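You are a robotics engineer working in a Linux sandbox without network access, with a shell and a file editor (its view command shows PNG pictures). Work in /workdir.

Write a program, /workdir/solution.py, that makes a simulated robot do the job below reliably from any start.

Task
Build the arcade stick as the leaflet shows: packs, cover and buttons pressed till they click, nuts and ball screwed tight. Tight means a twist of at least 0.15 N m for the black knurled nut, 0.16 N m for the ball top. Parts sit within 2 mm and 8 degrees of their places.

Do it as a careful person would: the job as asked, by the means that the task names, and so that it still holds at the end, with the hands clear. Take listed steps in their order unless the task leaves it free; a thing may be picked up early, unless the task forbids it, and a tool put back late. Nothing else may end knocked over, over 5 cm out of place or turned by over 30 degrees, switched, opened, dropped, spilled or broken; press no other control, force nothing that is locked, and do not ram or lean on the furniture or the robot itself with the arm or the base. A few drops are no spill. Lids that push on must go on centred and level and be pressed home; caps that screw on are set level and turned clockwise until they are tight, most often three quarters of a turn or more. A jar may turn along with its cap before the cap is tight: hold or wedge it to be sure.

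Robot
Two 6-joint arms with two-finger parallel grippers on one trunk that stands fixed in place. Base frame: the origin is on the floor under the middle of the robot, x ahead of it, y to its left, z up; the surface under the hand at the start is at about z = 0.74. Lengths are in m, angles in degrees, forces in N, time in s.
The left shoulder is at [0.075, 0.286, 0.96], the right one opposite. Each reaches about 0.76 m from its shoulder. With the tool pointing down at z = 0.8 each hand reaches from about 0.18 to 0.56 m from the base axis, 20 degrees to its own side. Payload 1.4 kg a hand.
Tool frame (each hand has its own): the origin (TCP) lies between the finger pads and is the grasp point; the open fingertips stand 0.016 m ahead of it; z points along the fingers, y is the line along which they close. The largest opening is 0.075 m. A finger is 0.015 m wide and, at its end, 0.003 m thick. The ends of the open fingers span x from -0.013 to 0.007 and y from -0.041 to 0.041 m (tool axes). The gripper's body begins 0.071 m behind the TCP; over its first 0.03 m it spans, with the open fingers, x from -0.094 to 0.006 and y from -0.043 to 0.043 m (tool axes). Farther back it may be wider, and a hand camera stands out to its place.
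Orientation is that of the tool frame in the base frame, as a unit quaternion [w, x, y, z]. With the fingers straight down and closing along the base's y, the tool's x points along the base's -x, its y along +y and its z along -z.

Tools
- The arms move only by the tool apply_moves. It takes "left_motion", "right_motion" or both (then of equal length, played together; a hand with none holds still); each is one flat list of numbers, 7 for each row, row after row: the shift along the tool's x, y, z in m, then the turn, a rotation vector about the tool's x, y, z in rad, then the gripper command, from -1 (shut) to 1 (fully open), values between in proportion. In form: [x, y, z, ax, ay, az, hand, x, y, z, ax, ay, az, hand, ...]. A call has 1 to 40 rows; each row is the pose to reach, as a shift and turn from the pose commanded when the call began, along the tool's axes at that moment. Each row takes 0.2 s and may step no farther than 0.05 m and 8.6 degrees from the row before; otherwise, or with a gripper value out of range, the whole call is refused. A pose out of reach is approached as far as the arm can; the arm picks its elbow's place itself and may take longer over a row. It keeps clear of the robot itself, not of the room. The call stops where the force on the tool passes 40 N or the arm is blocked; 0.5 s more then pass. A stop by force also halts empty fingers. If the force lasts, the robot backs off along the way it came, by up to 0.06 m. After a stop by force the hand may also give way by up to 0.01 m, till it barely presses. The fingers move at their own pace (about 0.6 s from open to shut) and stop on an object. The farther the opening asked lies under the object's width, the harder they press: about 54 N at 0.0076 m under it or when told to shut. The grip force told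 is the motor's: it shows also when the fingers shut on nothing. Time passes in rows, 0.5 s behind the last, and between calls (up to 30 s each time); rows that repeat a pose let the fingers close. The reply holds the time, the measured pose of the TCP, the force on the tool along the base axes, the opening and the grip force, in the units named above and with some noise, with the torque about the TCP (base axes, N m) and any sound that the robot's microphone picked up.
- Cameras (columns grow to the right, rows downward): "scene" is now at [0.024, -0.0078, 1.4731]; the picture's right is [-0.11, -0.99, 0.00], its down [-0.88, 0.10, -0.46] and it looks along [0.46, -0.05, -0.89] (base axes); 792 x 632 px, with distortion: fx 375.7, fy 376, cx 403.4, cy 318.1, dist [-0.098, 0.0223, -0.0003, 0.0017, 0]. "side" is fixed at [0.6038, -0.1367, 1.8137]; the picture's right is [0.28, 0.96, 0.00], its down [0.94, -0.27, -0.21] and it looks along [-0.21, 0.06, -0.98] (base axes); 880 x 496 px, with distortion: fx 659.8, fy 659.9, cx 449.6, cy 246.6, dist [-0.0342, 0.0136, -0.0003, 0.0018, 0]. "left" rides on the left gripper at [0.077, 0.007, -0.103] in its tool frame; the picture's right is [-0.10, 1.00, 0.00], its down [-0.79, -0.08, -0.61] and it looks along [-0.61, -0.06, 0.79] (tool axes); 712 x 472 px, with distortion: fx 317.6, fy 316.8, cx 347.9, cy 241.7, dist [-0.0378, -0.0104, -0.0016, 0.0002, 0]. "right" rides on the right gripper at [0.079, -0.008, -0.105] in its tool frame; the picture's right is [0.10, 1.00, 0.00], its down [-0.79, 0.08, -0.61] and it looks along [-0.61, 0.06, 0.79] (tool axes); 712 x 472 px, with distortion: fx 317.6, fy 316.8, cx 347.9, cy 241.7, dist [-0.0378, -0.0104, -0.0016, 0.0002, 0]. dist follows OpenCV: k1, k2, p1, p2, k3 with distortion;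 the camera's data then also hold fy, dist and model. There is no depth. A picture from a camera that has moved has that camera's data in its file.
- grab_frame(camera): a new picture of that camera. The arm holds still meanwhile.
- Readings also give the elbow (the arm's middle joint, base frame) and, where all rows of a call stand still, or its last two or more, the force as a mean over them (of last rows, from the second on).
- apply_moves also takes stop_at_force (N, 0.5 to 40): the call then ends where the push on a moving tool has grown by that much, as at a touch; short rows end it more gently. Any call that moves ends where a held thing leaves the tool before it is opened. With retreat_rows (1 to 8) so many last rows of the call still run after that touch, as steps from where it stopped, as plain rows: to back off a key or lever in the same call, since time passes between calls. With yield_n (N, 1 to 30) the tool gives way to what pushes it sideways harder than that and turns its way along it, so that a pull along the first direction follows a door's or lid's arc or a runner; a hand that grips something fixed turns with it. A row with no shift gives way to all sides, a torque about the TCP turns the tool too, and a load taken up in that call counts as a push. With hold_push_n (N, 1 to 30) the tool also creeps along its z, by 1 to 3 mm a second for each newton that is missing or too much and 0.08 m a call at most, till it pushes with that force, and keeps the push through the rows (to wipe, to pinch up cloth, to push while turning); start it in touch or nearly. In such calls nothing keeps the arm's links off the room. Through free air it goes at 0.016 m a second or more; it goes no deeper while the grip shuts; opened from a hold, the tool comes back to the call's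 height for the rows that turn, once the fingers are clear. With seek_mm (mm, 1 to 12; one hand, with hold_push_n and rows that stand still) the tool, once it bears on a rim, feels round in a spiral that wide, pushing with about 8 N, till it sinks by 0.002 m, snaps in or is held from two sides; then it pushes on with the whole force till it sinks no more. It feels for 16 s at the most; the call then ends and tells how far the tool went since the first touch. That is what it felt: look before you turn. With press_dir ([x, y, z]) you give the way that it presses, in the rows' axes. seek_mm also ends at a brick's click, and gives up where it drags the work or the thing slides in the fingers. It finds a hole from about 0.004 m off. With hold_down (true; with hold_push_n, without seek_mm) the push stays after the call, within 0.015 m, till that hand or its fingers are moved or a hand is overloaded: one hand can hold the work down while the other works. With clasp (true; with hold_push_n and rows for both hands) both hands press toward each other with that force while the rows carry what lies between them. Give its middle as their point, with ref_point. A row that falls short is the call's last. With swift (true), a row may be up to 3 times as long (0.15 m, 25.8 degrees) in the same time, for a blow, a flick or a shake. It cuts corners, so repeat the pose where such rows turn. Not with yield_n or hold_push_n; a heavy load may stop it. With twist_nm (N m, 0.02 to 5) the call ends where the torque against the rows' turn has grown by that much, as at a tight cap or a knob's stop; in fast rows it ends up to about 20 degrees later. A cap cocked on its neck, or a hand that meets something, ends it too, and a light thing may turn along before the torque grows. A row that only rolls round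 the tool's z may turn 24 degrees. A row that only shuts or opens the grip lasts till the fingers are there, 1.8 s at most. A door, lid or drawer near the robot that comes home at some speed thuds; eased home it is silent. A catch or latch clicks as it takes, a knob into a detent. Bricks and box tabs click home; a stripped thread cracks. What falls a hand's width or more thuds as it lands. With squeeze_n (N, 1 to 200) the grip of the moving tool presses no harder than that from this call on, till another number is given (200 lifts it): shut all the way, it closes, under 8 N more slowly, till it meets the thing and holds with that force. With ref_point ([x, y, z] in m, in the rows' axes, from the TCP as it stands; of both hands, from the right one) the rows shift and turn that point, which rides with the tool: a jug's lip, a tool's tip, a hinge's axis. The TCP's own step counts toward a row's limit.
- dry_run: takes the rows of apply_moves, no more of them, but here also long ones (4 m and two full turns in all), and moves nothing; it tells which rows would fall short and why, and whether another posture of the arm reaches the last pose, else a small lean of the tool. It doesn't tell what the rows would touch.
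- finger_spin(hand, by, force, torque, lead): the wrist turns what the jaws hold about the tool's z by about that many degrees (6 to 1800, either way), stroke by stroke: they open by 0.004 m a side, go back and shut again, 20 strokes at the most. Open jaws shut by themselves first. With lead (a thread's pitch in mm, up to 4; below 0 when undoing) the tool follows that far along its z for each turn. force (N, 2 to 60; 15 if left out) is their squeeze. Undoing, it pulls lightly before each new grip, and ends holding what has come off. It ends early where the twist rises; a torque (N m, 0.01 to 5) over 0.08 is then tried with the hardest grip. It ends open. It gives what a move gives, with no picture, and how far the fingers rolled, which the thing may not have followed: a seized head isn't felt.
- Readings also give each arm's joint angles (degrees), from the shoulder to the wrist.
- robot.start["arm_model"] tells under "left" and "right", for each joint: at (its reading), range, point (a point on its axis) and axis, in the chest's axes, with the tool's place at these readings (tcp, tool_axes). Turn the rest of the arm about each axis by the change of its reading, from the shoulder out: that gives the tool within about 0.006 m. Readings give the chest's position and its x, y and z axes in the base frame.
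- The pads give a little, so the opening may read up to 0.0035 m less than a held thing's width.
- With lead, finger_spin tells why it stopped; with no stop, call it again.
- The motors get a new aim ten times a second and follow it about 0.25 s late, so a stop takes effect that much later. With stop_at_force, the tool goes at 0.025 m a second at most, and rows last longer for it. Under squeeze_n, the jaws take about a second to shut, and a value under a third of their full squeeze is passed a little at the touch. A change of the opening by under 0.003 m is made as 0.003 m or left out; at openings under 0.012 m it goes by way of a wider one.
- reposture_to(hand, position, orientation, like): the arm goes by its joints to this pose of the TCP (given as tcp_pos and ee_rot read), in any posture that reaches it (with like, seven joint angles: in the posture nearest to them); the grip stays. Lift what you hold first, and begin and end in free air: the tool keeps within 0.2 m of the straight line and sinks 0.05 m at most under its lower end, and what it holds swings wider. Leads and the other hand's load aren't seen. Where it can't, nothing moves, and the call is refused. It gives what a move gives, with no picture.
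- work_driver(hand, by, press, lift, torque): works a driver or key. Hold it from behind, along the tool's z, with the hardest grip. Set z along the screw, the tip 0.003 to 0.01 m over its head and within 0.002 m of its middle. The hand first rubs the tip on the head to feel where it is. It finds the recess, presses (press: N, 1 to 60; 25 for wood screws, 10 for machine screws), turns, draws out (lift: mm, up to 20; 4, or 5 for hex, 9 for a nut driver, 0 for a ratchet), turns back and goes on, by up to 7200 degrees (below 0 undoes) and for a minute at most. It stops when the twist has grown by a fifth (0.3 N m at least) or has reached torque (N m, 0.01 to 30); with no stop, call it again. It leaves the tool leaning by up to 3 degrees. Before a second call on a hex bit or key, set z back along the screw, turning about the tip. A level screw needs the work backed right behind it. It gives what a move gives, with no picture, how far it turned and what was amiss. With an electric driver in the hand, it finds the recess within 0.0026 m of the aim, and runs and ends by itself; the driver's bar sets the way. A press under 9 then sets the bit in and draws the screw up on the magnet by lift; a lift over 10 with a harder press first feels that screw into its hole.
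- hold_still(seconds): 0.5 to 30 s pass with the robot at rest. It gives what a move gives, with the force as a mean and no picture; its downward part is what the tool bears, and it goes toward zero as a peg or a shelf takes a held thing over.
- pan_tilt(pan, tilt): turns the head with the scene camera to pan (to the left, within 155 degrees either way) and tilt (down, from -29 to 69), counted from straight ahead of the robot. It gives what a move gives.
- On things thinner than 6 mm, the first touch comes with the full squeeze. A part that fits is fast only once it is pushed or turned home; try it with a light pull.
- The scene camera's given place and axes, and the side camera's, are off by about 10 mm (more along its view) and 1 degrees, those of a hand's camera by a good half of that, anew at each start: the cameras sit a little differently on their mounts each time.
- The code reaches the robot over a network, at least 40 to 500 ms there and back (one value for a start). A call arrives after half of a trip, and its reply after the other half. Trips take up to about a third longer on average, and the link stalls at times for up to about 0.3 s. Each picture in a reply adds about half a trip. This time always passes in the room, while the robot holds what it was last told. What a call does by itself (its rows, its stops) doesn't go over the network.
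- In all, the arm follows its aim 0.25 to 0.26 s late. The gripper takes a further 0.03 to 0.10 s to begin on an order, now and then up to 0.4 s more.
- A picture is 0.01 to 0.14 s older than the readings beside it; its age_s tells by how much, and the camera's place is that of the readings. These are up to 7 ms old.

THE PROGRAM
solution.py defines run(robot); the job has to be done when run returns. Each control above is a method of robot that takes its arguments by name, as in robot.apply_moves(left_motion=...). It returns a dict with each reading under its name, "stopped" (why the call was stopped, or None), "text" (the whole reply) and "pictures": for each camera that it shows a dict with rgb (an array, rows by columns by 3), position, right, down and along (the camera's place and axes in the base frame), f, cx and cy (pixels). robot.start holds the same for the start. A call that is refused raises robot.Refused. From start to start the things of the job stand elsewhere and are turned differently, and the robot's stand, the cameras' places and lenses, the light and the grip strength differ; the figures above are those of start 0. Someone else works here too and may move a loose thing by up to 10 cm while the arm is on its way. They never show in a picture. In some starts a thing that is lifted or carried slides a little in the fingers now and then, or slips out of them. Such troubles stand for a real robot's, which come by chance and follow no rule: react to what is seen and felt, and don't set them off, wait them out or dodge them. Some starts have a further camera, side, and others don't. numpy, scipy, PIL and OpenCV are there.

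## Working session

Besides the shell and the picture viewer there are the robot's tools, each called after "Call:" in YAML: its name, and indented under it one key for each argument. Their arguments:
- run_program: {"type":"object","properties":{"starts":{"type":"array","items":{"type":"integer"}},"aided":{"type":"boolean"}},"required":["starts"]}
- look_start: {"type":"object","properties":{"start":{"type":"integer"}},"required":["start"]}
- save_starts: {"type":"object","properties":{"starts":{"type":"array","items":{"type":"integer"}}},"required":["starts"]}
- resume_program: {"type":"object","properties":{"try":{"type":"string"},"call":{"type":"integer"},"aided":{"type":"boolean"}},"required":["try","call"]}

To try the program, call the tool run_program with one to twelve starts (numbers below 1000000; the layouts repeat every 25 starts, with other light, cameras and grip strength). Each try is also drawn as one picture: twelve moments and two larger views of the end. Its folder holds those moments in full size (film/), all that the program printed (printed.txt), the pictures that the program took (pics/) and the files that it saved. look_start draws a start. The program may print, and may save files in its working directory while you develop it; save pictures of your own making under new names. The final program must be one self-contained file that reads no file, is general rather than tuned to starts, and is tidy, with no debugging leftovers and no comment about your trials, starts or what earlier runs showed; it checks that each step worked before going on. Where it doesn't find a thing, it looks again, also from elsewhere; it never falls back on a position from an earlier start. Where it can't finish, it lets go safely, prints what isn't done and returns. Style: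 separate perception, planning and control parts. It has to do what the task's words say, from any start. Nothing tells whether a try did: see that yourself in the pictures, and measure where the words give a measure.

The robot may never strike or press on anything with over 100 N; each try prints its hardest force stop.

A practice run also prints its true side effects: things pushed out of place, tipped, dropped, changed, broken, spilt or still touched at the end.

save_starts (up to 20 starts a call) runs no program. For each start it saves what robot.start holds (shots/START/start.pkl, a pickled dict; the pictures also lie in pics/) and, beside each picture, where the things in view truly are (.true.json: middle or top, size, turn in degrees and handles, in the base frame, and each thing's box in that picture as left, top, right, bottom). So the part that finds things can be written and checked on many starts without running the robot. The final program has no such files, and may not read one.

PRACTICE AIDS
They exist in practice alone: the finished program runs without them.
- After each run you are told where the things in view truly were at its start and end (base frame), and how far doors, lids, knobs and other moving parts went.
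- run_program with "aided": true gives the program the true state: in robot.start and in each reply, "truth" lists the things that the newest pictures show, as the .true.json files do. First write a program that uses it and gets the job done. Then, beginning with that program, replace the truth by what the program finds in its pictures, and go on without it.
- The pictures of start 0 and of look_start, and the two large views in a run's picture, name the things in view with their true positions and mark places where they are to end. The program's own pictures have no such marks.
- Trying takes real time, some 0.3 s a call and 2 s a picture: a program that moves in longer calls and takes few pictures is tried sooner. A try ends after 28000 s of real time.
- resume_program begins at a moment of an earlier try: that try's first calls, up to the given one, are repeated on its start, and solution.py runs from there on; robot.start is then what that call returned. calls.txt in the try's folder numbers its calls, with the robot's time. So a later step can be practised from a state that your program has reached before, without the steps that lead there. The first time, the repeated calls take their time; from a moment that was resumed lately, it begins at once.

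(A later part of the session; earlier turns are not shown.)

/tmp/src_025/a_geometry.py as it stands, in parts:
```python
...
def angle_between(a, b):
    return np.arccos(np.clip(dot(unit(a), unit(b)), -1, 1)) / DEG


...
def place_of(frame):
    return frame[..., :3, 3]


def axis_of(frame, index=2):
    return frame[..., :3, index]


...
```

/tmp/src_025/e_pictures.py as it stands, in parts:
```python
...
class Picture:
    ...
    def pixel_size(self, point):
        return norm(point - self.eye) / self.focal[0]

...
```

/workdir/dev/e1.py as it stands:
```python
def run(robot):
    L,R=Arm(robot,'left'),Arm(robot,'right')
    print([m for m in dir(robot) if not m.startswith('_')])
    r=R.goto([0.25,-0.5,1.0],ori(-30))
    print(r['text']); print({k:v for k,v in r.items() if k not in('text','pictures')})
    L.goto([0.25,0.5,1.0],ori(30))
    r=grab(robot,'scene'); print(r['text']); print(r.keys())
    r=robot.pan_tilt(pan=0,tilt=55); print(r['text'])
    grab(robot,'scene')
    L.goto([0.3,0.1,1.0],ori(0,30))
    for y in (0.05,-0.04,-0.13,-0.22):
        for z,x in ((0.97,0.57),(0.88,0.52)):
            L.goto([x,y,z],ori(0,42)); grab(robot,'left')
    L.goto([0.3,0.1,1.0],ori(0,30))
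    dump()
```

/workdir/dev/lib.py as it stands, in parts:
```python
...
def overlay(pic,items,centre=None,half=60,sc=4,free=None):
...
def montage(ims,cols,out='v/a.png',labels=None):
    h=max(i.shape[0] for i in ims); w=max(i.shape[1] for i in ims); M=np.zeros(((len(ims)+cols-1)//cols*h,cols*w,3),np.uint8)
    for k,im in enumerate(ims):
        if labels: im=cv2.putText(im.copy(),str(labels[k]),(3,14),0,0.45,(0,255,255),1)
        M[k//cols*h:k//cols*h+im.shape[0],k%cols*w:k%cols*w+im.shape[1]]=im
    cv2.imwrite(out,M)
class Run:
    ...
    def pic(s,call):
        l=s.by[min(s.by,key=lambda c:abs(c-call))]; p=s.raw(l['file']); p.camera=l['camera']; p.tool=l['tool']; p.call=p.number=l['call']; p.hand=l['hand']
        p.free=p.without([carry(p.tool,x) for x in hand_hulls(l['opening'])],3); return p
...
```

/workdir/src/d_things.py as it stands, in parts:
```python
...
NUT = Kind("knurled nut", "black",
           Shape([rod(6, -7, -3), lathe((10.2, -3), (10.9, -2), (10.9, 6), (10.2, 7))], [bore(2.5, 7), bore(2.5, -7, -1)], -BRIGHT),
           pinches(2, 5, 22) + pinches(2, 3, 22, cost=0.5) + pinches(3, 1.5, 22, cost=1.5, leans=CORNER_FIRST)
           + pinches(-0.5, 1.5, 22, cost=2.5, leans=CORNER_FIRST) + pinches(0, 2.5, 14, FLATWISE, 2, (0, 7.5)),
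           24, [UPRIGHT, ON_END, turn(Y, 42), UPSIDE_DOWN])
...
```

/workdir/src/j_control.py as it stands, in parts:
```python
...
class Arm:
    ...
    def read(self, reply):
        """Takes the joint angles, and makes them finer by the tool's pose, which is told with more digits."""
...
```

Call:
run_program:
  starts: [1160,1185,1210,1235,1260,1173,1198,1223,1248,1273,1009,1011]
  aided: true

```text
start 1160: the program ran to its end; ended at 392 s after 153 calls; force stops 0; side effects: none; picture: runs/026_start1160/film.png
truly, at the start (base frame, m): lever unit middle [0.48, 0.245, 0.782], turned 37.0 degrees; shaft sleeve middle [0.376, 0.138, 0.762], turned 158.0 degrees; dust washer middle [0.335, 0.215, 0.758], turned -90.0 degrees; battery pack middle [0.392, 0.342, 0.755], turned -66.0 degrees; encoder module middle [0.392, 0.207, 0.757], turned 124.0 degrees; bay cover middle [0.24, 0.249, 0.755], turned -107.0 degrees; black knurled nut middle [0.232, -0.072, 0.755], turned -93.0 degrees; black knurled nut middle [0.212, 0.037, 0.749], turned 129.0 degrees; ball top middle [0.367, 0.271, 0.765], turned 0.0 degrees; small white button middle [0.334, -0.318, 0.762], turned -63.0 degrees; small orange button middle [0.48, -0.246, 0.762], turned 166.0 degrees; small white button middle [0.469, -0.387, 0.762], turned -126.0 degrees; large red button middle [0.557, -0.301, 0.756], turned 101.0 degrees; large yellow button middle [0.318, -0.25, 0.762], turned 167.0 degrees; large green button middle [0.413, -0.391, 0.762], turned 103.0 degrees; large blue button middle [0.25, -0.155, 0.762], turned -70.0 degrees
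truly, at the end (base frame, m): lever unit middle [0.481, 0.243, 0.782], turned 35.0 degrees; shaft sleeve middle [0.376, 0.138, 0.762], turned 157.0 degrees; dust washer middle [0.335, 0.215, 0.758], turned -90.0 degrees; battery pack middle [0.392, 0.342, 0.755], turned -66.0 degrees; encoder module middle [0.392, 0.207, 0.757], turned 124.0 degrees; bay cover middle [0.256, 0.115, 0.755], turned 90.0 degrees; black knurled nut middle [0.232, -0.072, 0.755], turned -93.0 degrees; black knurled nut middle [0.246, -0.001, 0.755], turned -99.0 degrees; ball top middle [0.367, 0.271, 0.765], turned 0.0 degrees; small white button middle [0.334, -0.318, 0.762], turned -63.0 degrees; small orange button middle [0.48, -0.246, 0.762], turned 166.0 degrees; small white button middle [0.469, -0.387, 0.762], turned -126.0 degrees; large red button middle [0.557, -0.301, 0.756], turned 101.0 degrees; large yellow button middle [0.318, -0.25, 0.762], turned 167.0 degrees; large green button middle [0.413, -0.391, 0.762], turned 103.0 degrees; large blue button middle [0.25, -0.155, 0.762], turned -70.0 degrees

start 1185: the program ran to its end; ended at 382 s after 154 calls; force stops 0; side effects: none; picture: runs/026_start1185/film.png
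truly, at the start (base frame, m): lever unit middle [0.48, 0.245, 0.782], turned 37.0 degrees; shaft sleeve middle [0.376, 0.138, 0.762], turned 158.0 degrees; dust washer middle [0.335, 0.215, 0.758], turned -90.0 degrees; battery pack middle [0.392, 0.342, 0.755], turned -66.0 degrees; encoder module middle [0.392, 0.207, 0.757], turned 124.0 degrees; bay cover middle [0.24, 0.249, 0.755], turned -107.0 degrees; black knurled nut middle [0.232, -0.072, 0.755], turned -93.0 degrees; black knurled nut middle [0.212, 0.037, 0.749], turned 129.0 degrees; ball top middle [0.367, 0.271, 0.765], turned 0.0 degrees; small white button middle [0.334, -0.318, 0.762], turned -63.0 degrees; small orange button middle [0.48, -0.246, 0.762], turned 166.0 degrees; small white button middle [0.469, -0.387, 0.762], turned -126.0 degrees; large red button middle [0.557, -0.301, 0.756], turned 101.0 degrees; large yellow button middle [0.318, -0.25, 0.762], turned 167.0 degrees; large green button middle [0.413, -0.391, 0.762], turned 103.0 degrees; large blue button middle [0.25, -0.155, 0.762], turned -70.0 degrees
truly, at the end (base frame, m): lever unit middle [0.48, 0.245, 0.782], turned 37.0 degrees; shaft sleeve middle [0.376, 0.138, 0.762], turned 158.0 degrees; dust washer middle [0.335, 0.215, 0.758], turned -90.0 degrees; battery pack middle [0.392, 0.342, 0.755], turned -66.0 degrees; encoder module middle [0.392, 0.207, 0.757], turned 124.0 degrees; bay cover middle [0.292, 0.132, 0.755], turned -120.0 degrees; black knurled nut middle [0.248, 0.01, 0.755], turned -101.0 degrees; black knurled nut middle [0.217, 0.04, 0.748], turned 145.0 degrees; ball top middle [0.367, 0.271, 0.765], turned 0.0 degrees; small white button middle [0.334, -0.318, 0.762], turned -63.0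 degrees; small orange button middle [0.48, -0.246, 0.762], turned 166.0 degrees; small white button middle [0.469, -0.387, 0.762], turned -126.0 degrees; large red button middle [0.557, -0.301, 0.756], turned 101.0 degrees; large yellow button middle [0.318, -0.25, 0.762], turned 167.0 degrees; large green button middle [0.46, -0.319, 0.762], turned 103.0 degrees; large blue button middle [0.25, -0.155, 0.762], turned -70.0 degrees
mishap: the left arm was stopped: stopped in row 3 (left hand): the held thing left the tool; the commanded pose is now the measured one

start 1210: the program ran to its end; ended at 351 s after 156 calls; force stops 0; side effects: none; picture: runs/026_start1210/film.png
truly, at the start (base frame, m): lever unit middle [0.48, 0.245, 0.782], turned 37.0 degrees; shaft sleeve middle [0.376, 0.138, 0.762], turned 158.0 degrees; dust washer middle [0.335, 0.215, 0.758], turned -90.0 degrees; battery pack middle [0.392, 0.342, 0.755], turned -66.0 degrees; encoder module middle [0.392, 0.207, 0.757], turned 124.0 degrees; bay cover middle [0.24, 0.249, 0.755], turned -107.0 degrees; black knurled nut middle [0.232, -0.072, 0.755], turned -93.0 degrees; black knurled nut middle [0.212, 0.037, 0.749], turned 129.0 degrees; ball top middle [0.367, 0.271, 0.765], turned 0.0 degrees; small white button middle [0.334, -0.318, 0.762], turned -63.0 degrees; small orange button middle [0.48, -0.246, 0.762], turned 166.0 degrees; small white button middle [0.469, -0.387, 0.762], turned -126.0 degrees; large red button middle [0.557, -0.301, 0.756], turned 101.0 degrees; large yellow button middle [0.318, -0.25, 0.762], turned 167.0 degrees; large green button middle [0.413, -0.391, 0.762], turned 103.0 degrees; large blue button middle [0.25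, -0.155, 0.762], turned -70.0 degrees
truly, at the end (base frame, m): lever unit middle [0.48, 0.245, 0.782], turned 37.0 degrees; shaft sleeve middle [0.362, 0.152, 0.754], turned -135.0 degrees; dust washer middle [0.335, 0.215, 0.758], turned -90.0 degrees; battery pack middle [0.392, 0.342, 0.754], turned -66.0 degrees; encoder module middle [0.392, 0.207, 0.757], turned 124.0 degrees; bay cover middle [0.258, 0.008, 0.755], turned 89.0 degrees; black knurled nut middle [0.232, -0.072, 0.755], turned -93.0 degrees; black knurled nut middle [0.248, 0.131, 0.755], turned -8.0 degrees; ball top middle [0.367, 0.271, 0.765], turned 0.0 degrees; small white button middle [0.334, -0.318, 0.762], turned -63.0 degrees; small orange button middle [0.479, -0.246, 0.762], turned 166.0 degrees; small white button middle [0.469, -0.387, 0.762], turned -126.0 degrees; large red button middle [0.557, -0.301, 0.756], turned 101.0 degrees; large yellow button middle [0.318, -0.25, 0.762], turned 167.0 degrees; large green button middle [0.413, -0.391, 0.762], turned 103.0 degrees; large blue button middle [0.25, -0.155, 0.762], turned -70.0 degrees
mishap: the left arm was stopped: stopped in row 3 (left hand): the held thing left the tool; the commanded pose is now the measured one

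start 1235: the program ran to its end; ended at 399 s after 145 calls; force stops 0; side effects: none; picture: runs/026_start1235/film.png
truly, at the start (base frame, m): lever unit middle [0.48, 0.245, 0.782], turned 37.0 degrees; shaft sleeve middle [0.376, 0.138, 0.762], turned 158.0 degrees; dust washer middle [0.335, 0.215, 0.758], turned -90.0 degrees; battery pack middle [0.392, 0.342, 0.755], turned -66.0 degrees; encoder module middle [0.392, 0.207, 0.757], turned 124.0 degrees; bay cover middle [0.24, 0.249, 0.755], turned -107.0 degrees; black knurled nut middle [0.232, -0.072, 0.755], turned -93.0 degrees; black knurled nut middle [0.212, 0.037, 0.749], turned 129.0 degrees; ball top middle [0.367, 0.271, 0.765], turned 0.0 degrees; small white button middle [0.334, -0.318, 0.762], turned -63.0 degrees; small orange button middle [0.48, -0.246, 0.762], turned 166.0 degrees; small white button middle [0.469, -0.387, 0.762], turned -126.0 degrees; large red button middle [0.557, -0.301, 0.756], turned 101.0 degrees; large yellow button middle [0.318, -0.25, 0.762], turned 167.0 degrees; large green button middle [0.413, -0.391, 0.762], turned 103.0 degrees; large blue button middle [0.25, -0.155, 0.762], turned -70.0 degrees
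truly, at the end (base frame, m): lever unit middle [0.48, 0.245, 0.782], turned 37.0 degrees; shaft sleeve middle [0.376, 0.138, 0.762], turned 157.0 degrees; dust washer middle [0.335, 0.215, 0.758], turned -90.0 degrees; battery pack middle [0.392, 0.342, 0.754], turned -66.0 degrees; encoder module middle [0.392, 0.207, 0.757], turned 124.0 degrees; bay cover middle [0.255, 0.126, 0.755], turned 90.0 degrees; black knurled nut middle [0.232, -0.072, 0.755], turned -93.0 degrees; black knurled nut middle [0.248, 0.011, 0.755], turned 80.0 degrees; ball top middle [0.367, 0.271, 0.765], turned 0.0 degrees; small white button middle [0.334, -0.318, 0.762], turned -63.0 degrees; small orange button middle [0.48, -0.246, 0.762], turned 166.0 degrees; small white button middle [0.469, -0.387, 0.762], turned -126.0 degrees; large red button middle [0.557, -0.301, 0.756], turned 101.0 degrees; large yellow button middle [0.318, -0.25, 0.762], turned 167.0 degrees; large green button middle [0.413, -0.391, 0.762], turned 103.0 degrees; large blue button middle [0.25, -0.155, 0.762], turned -70.0 degrees

start 1260: the program ran to its end; ended at 430 s after 163 calls; force stops 0; side effects: none; picture: runs/026_start1260/film.png
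truly, at the start (base frame, m): lever unit middle [0.48, 0.245, 0.782], turned 37.0 degrees; shaft sleeve middle [0.376, 0.138, 0.762], turned 158.0 degrees; dust washer middle [0.335, 0.215, 0.758], turned -90.0 degrees; battery pack middle [0.392, 0.342, 0.755], turned -66.0 degrees; encoder module middle [0.392, 0.207, 0.757], turned 124.0 degrees; bay cover middle [0.24, 0.249, 0.755], turned -107.0 degrees; black knurled nut middle [0.232, -0.072, 0.755], turned -93.0 degrees; black knurled nut middle [0.212, 0.037, 0.749], turned 129.0 degrees; ball top middle [0.367, 0.271, 0.765], turned 0.0 degrees; small white button middle [0.334, -0.318, 0.762], turned -63.0 degrees; small orange button middle [0.48, -0.246, 0.762], turned 166.0 degrees; small white button middle [0.469, -0.387, 0.762], turned -126.0 degrees; large red button middle [0.557, -0.301, 0.756], turned 101.0 degrees; large yellow button middle [0.318, -0.25, 0.762], turned 167.0 degrees; large green button middle [0.413, -0.391, 0.762], turned 103.0 degrees; large blue button middle [0.25, -0.155, 0.762], turned -70.0 degrees
truly, at the end (base frame, m): lever unit middle [0.48, 0.245, 0.782], turned 37.0 degrees; shaft sleeve middle [0.376, 0.138, 0.762], turned 157.0 degrees; dust washer middle [0.335, 0.215, 0.758], turned -90.0 degrees; encoder module middle [0.392, 0.207, 0.757], turned 124.0 degrees; bay cover middle [0.48, -0.33, 0.808], turned -42.0 degrees; black knurled nut middle [0.248, -0.002, 0.755], turned -116.0 degrees; black knurled nut middle [0.213, 0.033, 0.749], turned 128.0 degrees; ball top middle [0.367, 0.271, 0.765], turned 0.0 degrees; small white button middle [0.334, -0.318, 0.762], turned -63.0 degrees; small orange button middle [0.48, -0.246, 0.762], turned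 166.0 degrees; small white button middle [0.469, -0.387, 0.762], turned -126.0 degrees; large red button middle [0.557, -0.301, 0.756], turned 101.0 degrees; large yellow button middle [0.318, -0.25, 0.762], turned 167.0 degrees; large green button middle [0.413, -0.391, 0.762], turned 103.0 degrees; large blue button middle [0.25, -0.155, 0.762], turned -70.0 degrees; large green button middle [0.245, -0.269, 0.762], turned 106.0 degrees
mishap: the left arm was stopped: stopped in row 3 (left hand): the held thing left the tool; the commanded pose is now the measured one
mishap: the bay cover is no longer where it was
mishap: no hand can take the bay cover
mishap: no hand can take the bay cover
mishap: no hand can take the bay cover
mishap: no hand can take the bay cover

start 1173: the program ran to its end; ended at 342 s after 127 calls; force stops 0; side effects: none; picture: runs/026_start1173/film.png
truly, at the start (base frame, m): lever unit middle [0.445, 0.325, 0.782], turned -90.0 degrees; shaft sleeve middle [0.454, 0.499, 0.746], turned 178.0 degrees; dust washer middle [0.335, 0.365, 0.758], turned -90.0 degrees; battery pack middle [0.485, 0.397, 0.757], turned -38.0 degrees; encoder module middle [0.397, 0.42, 0.757], turned -90.0 degrees; bay cover middle [0.27, 0.39, 0.755], turned -90.0 degrees; black knurled nut middle [0.26, 0.17, 0.755], turned -90.0 degrees; black knurled nut middle [0.217, 0.202, 0.75], turned -48.0 degrees; ball top middle [0.242, 0.276, 0.765], turned -136.0 degrees; small white button middle [0.325, -0.089, 0.762], turned 165.0 degrees; small orange button middle [0.521, -0.231, 0.762], turned 14.0 degrees; small white button middle [0.265, 0.125, 0.762], turned -174.0 degrees; large red button middle [0.357, -0.141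, 0.762], turned 17.0 degrees; large yellow button middle [0.328, -0.196, 0.762], turned -110.0 degrees; large green button middle [0.265, 0.066, 0.762], turned -106.0 degrees; large blue button middle [0.26, -0.103, 0.762], turned -5.0 degrees
truly, at the end (base frame, m): lever unit middle [0.445, 0.325, 0.782], turned -90.0 degrees; shaft sleeve middle [0.454, 0.499, 0.746], turned 178.0 degrees; dust washer middle [0.335, 0.365, 0.758], turned -90.0 degrees; battery pack middle [0.485, 0.397, 0.757], turned -38.0 degrees; encoder module middle [0.397, 0.42, 0.757], turned -90.0 degrees; bay cover middle [0.28, 0.444, 0.755], turned 60.0 degrees; black knurled nut middle [0.26, 0.17, 0.755], turned -90.0 degrees; black knurled nut middle [0.26, 0.017, 0.755], turned -158.0 degrees; ball top middle [0.242, 0.276, 0.765], turned -136.0 degrees; small white button middle [0.325, -0.089, 0.762], turned 165.0 degrees; small orange button middle [0.521, -0.231, 0.762], turned 14.0 degrees; small white button middle [0.265, 0.125, 0.762], turned -174.0 degrees; large red button middle [0.357, -0.141, 0.762], turned 17.0 degrees; large yellow button middle [0.328, -0.196, 0.762], turned -110.0 degrees; large green button middle [0.265, 0.066, 0.762], turned -106.0 degrees; large blue button middle [0.26, -0.103, 0.762], turned -5.0 degrees

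start 1198: the program ran to its end; ended at 277 s after 125 calls; force stops 0; side effects: stick nut1 on the floor; picture: runs/026_start1198/film.png
truly, at the start (base frame, m): lever unit middle [0.445, 0.325, 0.782], turned -90.0 degrees; shaft sleeve middle [0.454, 0.499, 0.746], turned 178.0 degrees; dust washer middle [0.335, 0.365, 0.758], turned -90.0 degrees; battery pack middle [0.485, 0.397, 0.757], turned -38.0 degrees; encoder module middle [0.397, 0.42, 0.757], turned -90.0 degrees; bay cover middle [0.27, 0.39, 0.755], turned -90.0 degrees; black knurled nut middle [0.26, 0.17, 0.755], turned -90.0 degrees; black knurled nut middle [0.217, 0.202, 0.75], turned -48.0 degrees; ball top middle [0.242, 0.276, 0.765], turned -136.0 degrees; small white button middle [0.325, -0.089, 0.762], turned 165.0 degrees; small orange button middle [0.521, -0.231, 0.762], turned 14.0 degrees; small white button middle [0.265, 0.125, 0.762], turned -174.0 degrees; large red button middle [0.357, -0.141, 0.762], turned 17.0 degrees; large yellow button middle [0.328, -0.196, 0.762], turned -110.0 degrees; large green button middle [0.265, 0.066, 0.762], turned -106.0 degrees; large blue button middle [0.26, -0.103, 0.762], turned -5.0 degrees
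truly, at the end (base frame, m): lever unit middle [0.445, 0.325, 0.782], turned -90.0 degrees; shaft sleeve middle [0.454, 0.499, 0.746], turned 178.0 degrees; dust washer middle [0.335, 0.365, 0.758], turned -90.0 degrees; battery pack middle [0.485, 0.397, 0.757], turned -38.0 degrees; encoder module middle [0.397, 0.42, 0.757], turned -90.0 degrees; bay cover middle [0.452, 0.445, 0.808], turned 146.0 degrees; black knurled nut middle [0.258, 0.019, 0.755], turned -85.0 degrees; black knurled nut middle [0.196, 0.202, 0.007], turned 140.0 degrees; ball top middle [0.242, 0.276, 0.765], turned -136.0 degrees; small white button middle [0.325, -0.089, 0.762], turned 165.0 degrees; small orange button middle [0.521, -0.231, 0.762], turned 14.0 degrees; small white button middle [0.265, 0.125, 0.762], turned -174.0 degrees; large red button middle [0.357, -0.141, 0.762], turned 17.0 degrees; large yellow button middle [0.328, -0.196, 0.762], turned -110.0 degrees; large green button middle [0.265, 0.066, 0.762], turned -106.0 degrees; large blue button middle [0.26, -0.103, 0.762], turned -5.0 degrees
mishap: the left arm was stopped: stopped in row 3 (left hand): the held thing left the tool; the commanded pose is now the measured one

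start 1223: the program ran to its end; ended at 275 s after 123 calls; force stops 0; side effects: none; picture: runs/026_start1223/film.png
truly, at the start (base frame, m): lever unit middle [0.445, 0.325, 0.782], turned -90.0 degrees; shaft sleeve middle [0.454, 0.499, 0.746], turned 178.0 degrees; dust washer middle [0.335, 0.365, 0.758], turned -90.0 degrees; battery pack middle [0.485, 0.397, 0.757], turned -38.0 degrees; encoder module middle [0.397, 0.42, 0.757], turned -90.0 degrees; bay cover middle [0.27, 0.39, 0.755], turned -90.0 degrees; black knurled nut middle [0.26, 0.17, 0.755], turned -90.0 degrees; black knurled nut middle [0.217, 0.202, 0.75], turned -48.0 degrees; ball top middle [0.242, 0.276, 0.765], turned -136.0 degrees; small white button middle [0.325, -0.089, 0.762], turned 165.0 degrees; small orange button middle [0.521, -0.231, 0.762], turned 14.0 degrees; small white button middle [0.265, 0.125, 0.762], turned -174.0 degrees; large red button middle [0.357, -0.141, 0.762], turned 17.0 degrees; large yellow button middle [0.328, -0.196, 0.762], turned -110.0 degrees; large green button middle [0.265, 0.066, 0.762], turned -106.0 degrees; large blue button middle [0.26, -0.103, 0.762], turned -5.0 degrees
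truly, at the end (base frame, m): lever unit middle [0.445, 0.325, 0.782], turned -90.0 degrees; shaft sleeve middle [0.454, 0.499, 0.746], turned 178.0 degrees; dust washer middle [0.335, 0.365, 0.758], turned -90.0 degrees; battery pack middle [0.485, 0.397, 0.757], turned -38.0 degrees; encoder module middle [0.397, 0.42, 0.757], turned -90.0 degrees; bay cover middle [0.26, -0.178, 0.755], turned -151.0 degrees; black knurled nut middle [0.26, 0.17, 0.755], turned -90.0 degrees; black knurled nut middle [0.259, 0.018, 0.755], turned 17.0 degrees; ball top middle [0.242, 0.276, 0.765], turned -136.0 degrees; small white button middle [0.325, -0.089, 0.762], turned 165.0 degrees; small orange button middle [0.521, -0.231, 0.762], turned 14.0 degrees; small white button middle [0.265, 0.125, 0.762], turned -174.0 degrees; large red button middle [0.357, -0.141, 0.762], turned 17.0 degrees; large yellow button middle [0.328, -0.196, 0.762], turned -110.0 degrees; large green button middle [0.265, 0.066, 0.762], turned -106.0 degrees; large blue button middle [0.26, -0.103, 0.762], turned -5.0 degrees

start 1248: the program ran to its end; ended at 287 s after 125 calls; force stops 0; side effects: none; picture: runs/026_start1248/film.png
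truly, at the start (base frame, m): lever unit middle [0.445, 0.325, 0.782], turned -90.0 degrees; shaft sleeve middle [0.454, 0.499, 0.746], turned 178.0 degrees; dust washer middle [0.335, 0.365, 0.758], turned -90.0 degrees; battery pack middle [0.485, 0.397, 0.757], turned -38.0 degrees; encoder module middle [0.397, 0.42, 0.757], turned -90.0 degrees; bay cover middle [0.27, 0.39, 0.755], turned -90.0 degrees; black knurled nut middle [0.26, 0.17, 0.755], turned -90.0 degrees; black knurled nut middle [0.217, 0.202, 0.75], turned -48.0 degrees; ball top middle [0.242, 0.276, 0.765], turned -136.0 degrees; small white button middle [0.325, -0.089, 0.762], turned 165.0 degrees; small orange button middle [0.521, -0.231, 0.762], turned 14.0 degrees; small white button middle [0.265, 0.125, 0.762], turned -174.0 degrees; large red button middle [0.357, -0.141, 0.762], turned 17.0 degrees; large yellow button middle [0.328, -0.196, 0.762], turned -110.0 degrees; large green button middle [0.265, 0.066, 0.762], turned -106.0 degrees; large blue button middle [0.26, -0.103, 0.762], turned -5.0 degrees
truly, at the end (base frame, m): lever unit middle [0.445, 0.325, 0.782], turned -90.0 degrees; shaft sleeve middle [0.454, 0.499, 0.746], turned 178.0 degrees; dust washer middle [0.335, 0.365, 0.758], turned -90.0 degrees; battery pack middle [0.485, 0.397, 0.757], turned -38.0 degrees; encoder module middle [0.397, 0.42, 0.757], turned -90.0 degrees; bay cover middle [0.436, -0.156, 0.755], turned -149.0 degrees; black knurled nut middle [0.26, 0.016, 0.755], turned -93.0 degrees; black knurled nut middle [-0.034, 0.228, 0.053], turned -29.0 degrees; ball top middle [0.242, 0.276, 0.765], turned -136.0 degrees; small white button middle [0.325, -0.089, 0.762], turned 165.0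 degrees; small orange button middle [0.521, -0.231, 0.762], turned 14.0 degrees; small white button middle [0.265, 0.125, 0.762], turned -174.0 degrees; large red button middle [0.357, -0.141, 0.762], turned 17.0 degrees; large yellow button middle [0.328, -0.196, 0.762], turned -110.0 degrees; large green button middle [0.265, 0.066, 0.762], turned -106.0 degrees; large blue button middle [0.26, -0.103, 0.762], turned -5.0 degrees
mishap: the left arm was stopped: stopped in row 1 (left hand): the held thing left the tool; the commanded pose is now the measured one

start 1273: the program ran to its end; ended at 252 s after 116 calls; force stops 0; side effects: none; picture: runs/026_start1273/film.png
truly, at the start (base frame, m): lever unit middle [0.445, 0.325, 0.782], turned -90.0 degrees; shaft sleeve middle [0.454, 0.499, 0.746], turned 178.0 degrees; dust washer middle [0.335, 0.365, 0.758], turned -90.0 degrees; battery pack middle [0.485, 0.397, 0.757], turned -38.0 degrees; encoder module middle [0.397, 0.42, 0.757], turned -90.0 degrees; bay cover middle [0.27, 0.39, 0.755], turned -90.0 degrees; black knurled nut middle [0.26, 0.17, 0.755], turned -90.0 degrees; black knurled nut middle [0.217, 0.202, 0.75], turned -48.0 degrees; ball top middle [0.242, 0.276, 0.765], turned -136.0 degrees; small white button middle [0.325, -0.089, 0.762], turned 165.0 degrees; small orange button middle [0.521, -0.231, 0.762], turned 14.0 degrees; small white button middle [0.265, 0.125, 0.762], turned -174.0 degrees; large red button middle [0.357, -0.141, 0.762], turned 17.0 degrees; large yellow button middle [0.328, -0.196, 0.762], turned -110.0 degrees; large green button middle [0.265, 0.066, 0.762], turned -106.0 degrees; large blue button middle [0.26,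 -0.103, 0.762], turned -5.0 degrees
truly, at the end (base frame, m): lever unit middle [0.445, 0.325, 0.782], turned -90.0 degrees; shaft sleeve middle [0.454, 0.499, 0.746], turned 178.0 degrees; dust washer middle [0.335, 0.365, 0.758], turned -90.0 degrees; battery pack middle [0.485, 0.397, 0.757], turned -38.0 degrees; encoder module middle [0.397, 0.42, 0.757], turned -90.0 degrees; bay cover middle [0.281, 0.444, 0.755], turned -60.0 degrees; black knurled nut middle [0.26, 0.17, 0.755], turned -90.0 degrees; black knurled nut middle [0.272, 0.016, 0.755], turned -175.0 degrees; ball top middle [0.242, 0.276, 0.765], turned -136.0 degrees; small white button middle [0.325, -0.089, 0.762], turned 165.0 degrees; small orange button middle [0.521, -0.231, 0.762], turned 14.0 degrees; small white button middle [0.265, 0.125, 0.762], turned -174.0 degrees; large red button middle [0.357, -0.141, 0.762], turned 17.0 degrees; large yellow button middle [0.328, -0.196, 0.762], turned -110.0 degrees; large green button middle [0.265, 0.066, 0.762], turned -106.0 degrees; large blue button middle [0.26, -0.103, 0.762], turned -5.0 degrees

start 1009: the program ran to its end; ended at 288 s after 128 calls; force stops 0; side effects: stick cover is still touched; picture: runs/026_start1009/film.png
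truly, at the start (base frame, m): lever unit middle [0.445, 0.225, 0.782], turned -90.0 degrees; shaft sleeve middle [0.265, -0.051, 0.762], turned 79.0 degrees; dust washer middle [0.335, 0.265, 0.758], turned -90.0 degrees; battery pack middle [0.482, 0.365, 0.757], turned -61.0 degrees; encoder module middle [0.421, 0.291, 0.757], turned -58.0 degrees; bay cover middle [0.27, 0.29, 0.755], turned -90.0 degrees; black knurled nut middle [0.234, -0.097, 0.755], turned 65.0 degrees; black knurled nut middle [0.539, 0.264, 0.751], turned -96.0 degrees; ball top middle [0.378, 0.441, 0.757], turned 131.0 degrees; small white button middle [0.463, -0.306, 0.762], turned 124.0 degrees; small orange button middle [0.271, 0.097, 0.762], turned -139.0 degrees; small white button middle [0.238, 0.002, 0.762], turned -37.0 degrees; large red button middle [0.322, -0.339, 0.762], turned 148.0 degrees; large yellow button middle [0.54, -0.269, 0.758], turned -56.0 degrees; large green button middle [0.436, -0.18, 0.762], turned 68.0 degrees; large blue button middle [0.251, -0.357, 0.762], turned 120.0 degrees
truly, at the end (base frame, m): lever unit middle [0.445, 0.225, 0.782], turned -90.0 degrees; shaft sleeve middle [0.265, -0.051, 0.762], turned 79.0 degrees; dust washer middle [0.335, 0.265, 0.758], turned -90.0 degrees; battery pack middle [0.484, 0.365, 0.757], turned -64.0 degrees; encoder module middle [0.421, 0.291, 0.757], turned -58.0 degrees; bay cover middle [0.376, 0.342, 0.809], turned 28.0 degrees; black knurled nut middle [0.234, -0.097, 0.755], turned 65.0 degrees; black knurled nut middle [0.475, 0.3, 0.757], turned 125.0 degrees; ball top middle [0.378, 0.441, 0.757], turned 130.0 degrees; small white button middle [0.463, -0.306, 0.762], turned 124.0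 degrees; small orange button middle [0.271, 0.097, 0.762], turned -139.0 degrees; small white button middle [0.238, 0.002, 0.762], turned -37.0 degrees; large red button middle [0.322, -0.339, 0.762], turned 148.0 degrees; large yellow button middle [0.54, -0.269, 0.758], turned -57.0 degrees; large green button middle [0.436, -0.18, 0.762], turned 68.0 degrees; large blue button middle [0.251, -0.357, 0.762], turned 120.0 degrees

start 1011: the program ran to its end; ended at 389 s after 149 calls; force stops 0; side effects: none; picture: runs/026_start1011/film.png
truly, at the start (base frame, m): lever unit middle [0.495, 0.275, 0.782], turned -90.0 degrees; shaft sleeve middle [0.324, 0.214, 0.762], turned 127.0 degrees; dust washer middle [0.385, 0.315, 0.758], turned -90.0 degrees; battery pack middle [0.468, 0.44, 0.755], turned 137.0 degrees; encoder module middle [0.382, 0.44, 0.754], turned -3.0 degrees; bay cover middle [0.302, 0.366, 0.755], turned -70.0 degrees; black knurled nut middle [0.267, 0.116, 0.75], turned -119.0 degrees; black knurled nut middle [0.28, 0.195, 0.755], turned -67.0 degrees; ball top middle [0.687, 0.333, 0.757], turned -152.0 degrees; small white button middle [0.375, -0.289, 0.762], turned -64.0 degrees; small orange button middle [0.449, -0.215, 0.762], turned -3.0 degrees; small white button middle [0.394, -0.153, 0.762], turned 167.0 degrees; large red button middle [0.507, -0.144, 0.762], turned 44.0 degrees; large yellow button middle [0.306, -0.307, 0.762], turned 40.0 degrees; large green button middle [0.295, -0.061, 0.762], turned -135.0 degrees; large blue button middle [0.33, -0.133, 0.762], turned -2.0 degrees
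truly, at the end (base frame, m): lever unit middle [0.495, 0.275, 0.782], turned -90.0 degrees; shaft sleeve middle [0.324, 0.214, 0.762], turned 127.0 degrees; dust washer middle [0.385, 0.315, 0.758], turned -90.0 degrees; battery pack middle [0.468, 0.44, 0.755], turned 137.0 degrees; encoder module middle [0.382, 0.44, 0.754], turned -3.0 degrees; bay cover middle [0.541, -0.202, 0.768], turned 18.0 degrees; black knurled nut middle [0.453, 0.361, 0.755], turned -56.0 degrees; black knurled nut middle [0.28, 0.195, 0.755], turned -67.0 degrees; ball top middle [0.687, 0.333, 0.757], turned -152.0 degrees; small white button middle [0.375, -0.289, 0.762], turned -64.0 degrees; small orange button middle [0.449, -0.215, 0.762], turned -3.0 degrees; small white button middle [0.394, -0.153, 0.762], turned 167.0 degrees; large red button middle [0.507, -0.144, 0.762], turned 44.0 degrees; large yellow button middle [0.306, -0.307, 0.762], turned 40.0 degrees; large green button middle [0.295, -0.061, 0.762], turned -135.0 degrees; large blue button middle [0.33, -0.133, 0.762], turned -2.0 degrees
mishap: no hand can take the bay cover
mishap: no hand can take the bay cover
mishap: no hand can take the bay cover
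mishap: no hand can take the bay cover
mishap: no hand can take the bay cover
```

```bash
cd /workdir; python3 /tmp/e1.py 026 LEDGE | sed -E 's/T\([^)]*\) //' | cut -c1-170; python3 /tmp/e1.py 026 cover | cut -c1-170
```

```text
## 1009
38 l c19.9 lean17 w22 normal |0,1,-0 grip 20.7 58.6N set tilt 90
56 l c9.3 lean33 w22 normal |2,2,1 |-1,-0,-0 grip 20.7 57.9N GOT knurled nut set tilt 42
## 1011
37 r c10.0 lean21 w22 normal |-0,2,1 grip 20.8 50.9N set tilt 42
54 l c0.9 lean27 w22 normal |-0,1,-1 grip 20.6 50.9N GOT knurled nut set tilt 0
## 1160
42 l c8.1 lean15 w24 [-57 -14 4 -1 1 -0] |-1,0,1 grip 22.5 12.9N set tilt 42
60 l c1.0 lean27 w22 normal |1,-1,-1 grip 20.6 54.4N GOT knurled nut set tilt 0
## 1173
38 l c8.8 lean16 w23 [56 -17 -1 1 2 1] |-2,-0,1 grip 14.0 11.7N set tilt 42
54 l c0.0 lean0 w22 normal |0,-1,-1 grip 20.7 52.0N GOT knurled nut set tilt 0
## 1185
36 l c6.8 lean15 w24 [-58 -13 6 0 1 0] |-0,-0,0 grip 22.3 12.1N MISHAP the left arm was
54 l c0.3 lean7 w22 normal |-0,-2,1 grip 20.7 54.1N GOT knurled nut set tilt 0
## 1198
38 l c9.1 lean16 w23 [57 -16 -1 0 3 0] |1,0,1 grip 11.9 12.3N MISHAP the left arm was
53 l c0.0 lean1 w22 normal |-1,-1,0 grip 20.6 51.7N GOT knurled nut set tilt 0
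## 1210
40 l c6.8 lean15 w24 [-56 -14 5 1 2 -1] |0,1,1 grip 22.5 11.7N MISHAP the left arm was
57 r c6.1 lean15 w23 [61 -14 -2 1 4 -0] |1,-0,1 grip 22.5 14.7N set tilt 42
74 l c2.0 lean14 w22 normal |1,1,0 grip 20.5 54.1N GOT knurled nut set tilt 0
## 1223
38 l c9.9 lean15 w23 [58 -17 -1 0 2 -0] |0,0,0 grip 21.0 11.1N set tilt 42
52 l c0.0 lean0 w22 normal |1,-1,1 grip 21.0 52.2N GOT knurled nut set tilt 0
## 1235
42 l c7.9 lean14 w24 [-59 -14 5 -1 1 -0] |-1,0,1 grip 22.6 13.5N set tilt 42
56 l c0.0 lean0 w22 normal |0,-0,1 grip 20.4 54.2N GOT knurled nut set tilt 0
## 1248
38 l c7.3 lean16 w23 [56 -16 -1 1 2 0] |-0,-1,1 grip 20.8 12.4N set tilt 42 MISHAP the left arm was
54 l c0.0 lean1 w22 normal |-0,-1,-1 grip 20.7 52.1N GOT knurled nut set tilt 0
## 1260
36 l c6.2 lean15 w24 [-58 -14 5 1 2 1] |-0,0,1 grip 22.0 12.1N MISHAP the left arm was
54 l c0.4 lean7 w22 normal |-1,-0,0 grip 20.7 53.4N GOT knurled nut set tilt 0
## 1273
42 l c9.4 lean16 w23 [55 -16 -0 -0 0 -1] |-0,-0,1 grip 21.5 11.6N set tilt 42
56 l c0.0 lean0 w22 normal |0,-1,2 |-1,-1,-0 grip 20.7 51.7N GOT knurled nut set tilt 0
## 1009
 dropping at tilt 63 [0.35
96 T(436 394 754 -85.0 174) l c18.2 lean31 w42 normal |-0,2,1 grip 40.5 58.0N set tilt 90
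116 T(375 342 808 -85.0 90) l c4.3 lean53 w42 normal |1,-1,0 grip 40.6 57.6N GOT bay cover set tilt 90
## 1011
 dropping at tilt 82 [ MISHAP no hand can take MISHAP no hand can take MISHAP no hand can take MISHAP no hand can take MISHAP no hand can take
## 1160
 dropping at tilt 71 [0.45
96 T(509 173 755 -136.0 180) l c2.1 lean18 w43 [45 18 -0 2 1 -1] |1,-2,1 grip 41.4 14.5N set tilt 162
117 T(257 096 755 92.0 180) r c17.4 lean45 w42 normal |0,2,1 grip 40.5 53.4N set tilt 90
139 T(488 -315 808 -95.0 90) r c4.5 lean45 w42 normal |3,1,1 |1,1,-0 grip 40.7 54.5N GOT bay cover set tilt 0
## 1173
 dropping at tilt 81 [
94 T(418 -124 755 -53.0 180) r c17.7 lean30 w42 normal |-1,2,1 grip 40.6 51.7N set tilt 90
115 T(305 -129 808 115.0 90) l c4.3 lean60 w42 normal |-1,-0,1 grip 41.0 52.0N GOT bay cover set tilt 0
## 1185
 dropping at tilt 104 [
92 T(451 -302 773 6.0 162) r c13.7 lean35 w42 normal |1,1,1 grip 40.7 54.3N set tilt 90
110 T(389 -33 808 -90 90) r c4.1 lean53 w42 normal
113 T(389 -33 808 -90 90) r c14.0 lean5 w42 normal
116 T(389 -33 808 -90 90) r c4.9 lean7 w42 normal
119 T(389 -33 808 -90 90) r c18.1 lean37 w42 normal |1,-3,0 |-0,-1,1 grip 40.9 54.5N set tilt 90
142 T(449 158 808 -104.0 90) l c4.4 lean52 w42 normal |1,-2,-0 grip 40.9 53.6N GOT bay cover set tilt 90
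## 1198
 dropping at tilt 87 [
90 T(43 -122 755 -58.0 180) r c17.4 lean37 w42 normal |2,-0,-0 grip 40.5 52.2N set tilt 90
113 T(304 -131 808 114.0 90) l c4.2 lean60 w42 normal |1,-0,1 grip 41.0 52.5N GOT bay cover set tilt 90
## 1210
 dropping at tilt 84 [0.43
109 T(394 139 786 37.0 145) r c15.5 lean36 w42 normal |-1,1,0 grip 40.8 53.8N set tilt 90
127 T(532 -274 765 -88.0 34) r c2.1 lean16 w45 [-87 -0 -16 7 0 0] |1,-1,-0 grip 43.0 13.9N set tilt 18
144 T(257 009 755 90 0) l c0.1 lean8 w42 normal |-0,-1,1 grip 40.8 54.2N GOT bay cover set tilt 0
## 1223
 dropping at tilt 69 [0.43
93 T(436 398 778 -51.0 173) l c15.6 lean58 w42 normal |1,2,0 grip 40.8 51.6N set tilt 90
111 T(449 445 808 -65.0 90) l c4.0 lean53 w42 normal |-1,1,-0 grip 40.5 52.0N GOT bay cover set tilt 0
## 1235
 dropping at tilt 74 [0.45
92 T(515 166 766 -138.0 142) l c2.8 lean18 w45 [45 11 15 6 1 -1] |1,-1,0 grip 42.8 13.6N set tilt 155
111 T(259 038 766 97.0 170) r c17.4 lean30 w42 normal |-0,0,2 |-2,-0,1 grip 40.4 54.0N set tilt 90
131 T(485 -317 808 -96.0 90) r c4.5 lean45 w42 normal |0,1,2 |-1,-1,0 grip 40.8 53.8N GOT bay cover set tilt 0
## 1248
 dropping at tilt 72 [
91 T(498 -103 755 172.0 180) r c17.9 lean38 w42 normal |1,1,1 grip 40.4 51.7N set tilt 90
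113 T(446 -094 808 116.0 90) r c4.5 lean45 w42 normal |-0,1,0 grip 40.6 52.4N GOT bay cover set tilt 0
## 1260
 dropping at tilt 93 [
95 T(48 -33 808 -42.0 90) r c1.6 lean1 w45 [89 4 0 6 2 0] MISHAP the bay cover is MISHAP no hand can take MISHAP no hand can take MISHAP no hand can take MISHAP no hand c
## 1273
 dropping at tilt 86 [
102 T(435 -122 755 -55.0 180) l c1.1 lean22 w42 normal |1,-2,2 |0,-1,-1 grip 40.6 52.0N GOT bay cover set tilt 0
```

```bash
cd /workdir; cat > /tmp/e5.py <<'E'
exec(open('dev/lib.py').read())
ims=[];lab=[]
for s in (1198,1248,1260):
    r=Run(f'026_start{s}')
    F=[l for l in r.L if l['tag']=='fit' and l['kind']=='knurled nut' and l['frame'][2,2]<.9 and l['call']<46][-3:]
    for f in F:
        p=r.pic(f['number']); half=int(.045/p.pixel_size(place_of(f['frame'])))
        ims.append(overlay(p,[(NUT.shape,f['frame'])],half=half,sc=200/half)); lab.append(f"{s} {f['call']} {f['score']:.2f} t{angle_between(axis_of(f['frame']),Z):.0f}")
montage(ims,3,labels=lab)
E
python3 /tmp/e5.py
```

```text
(no output)
```

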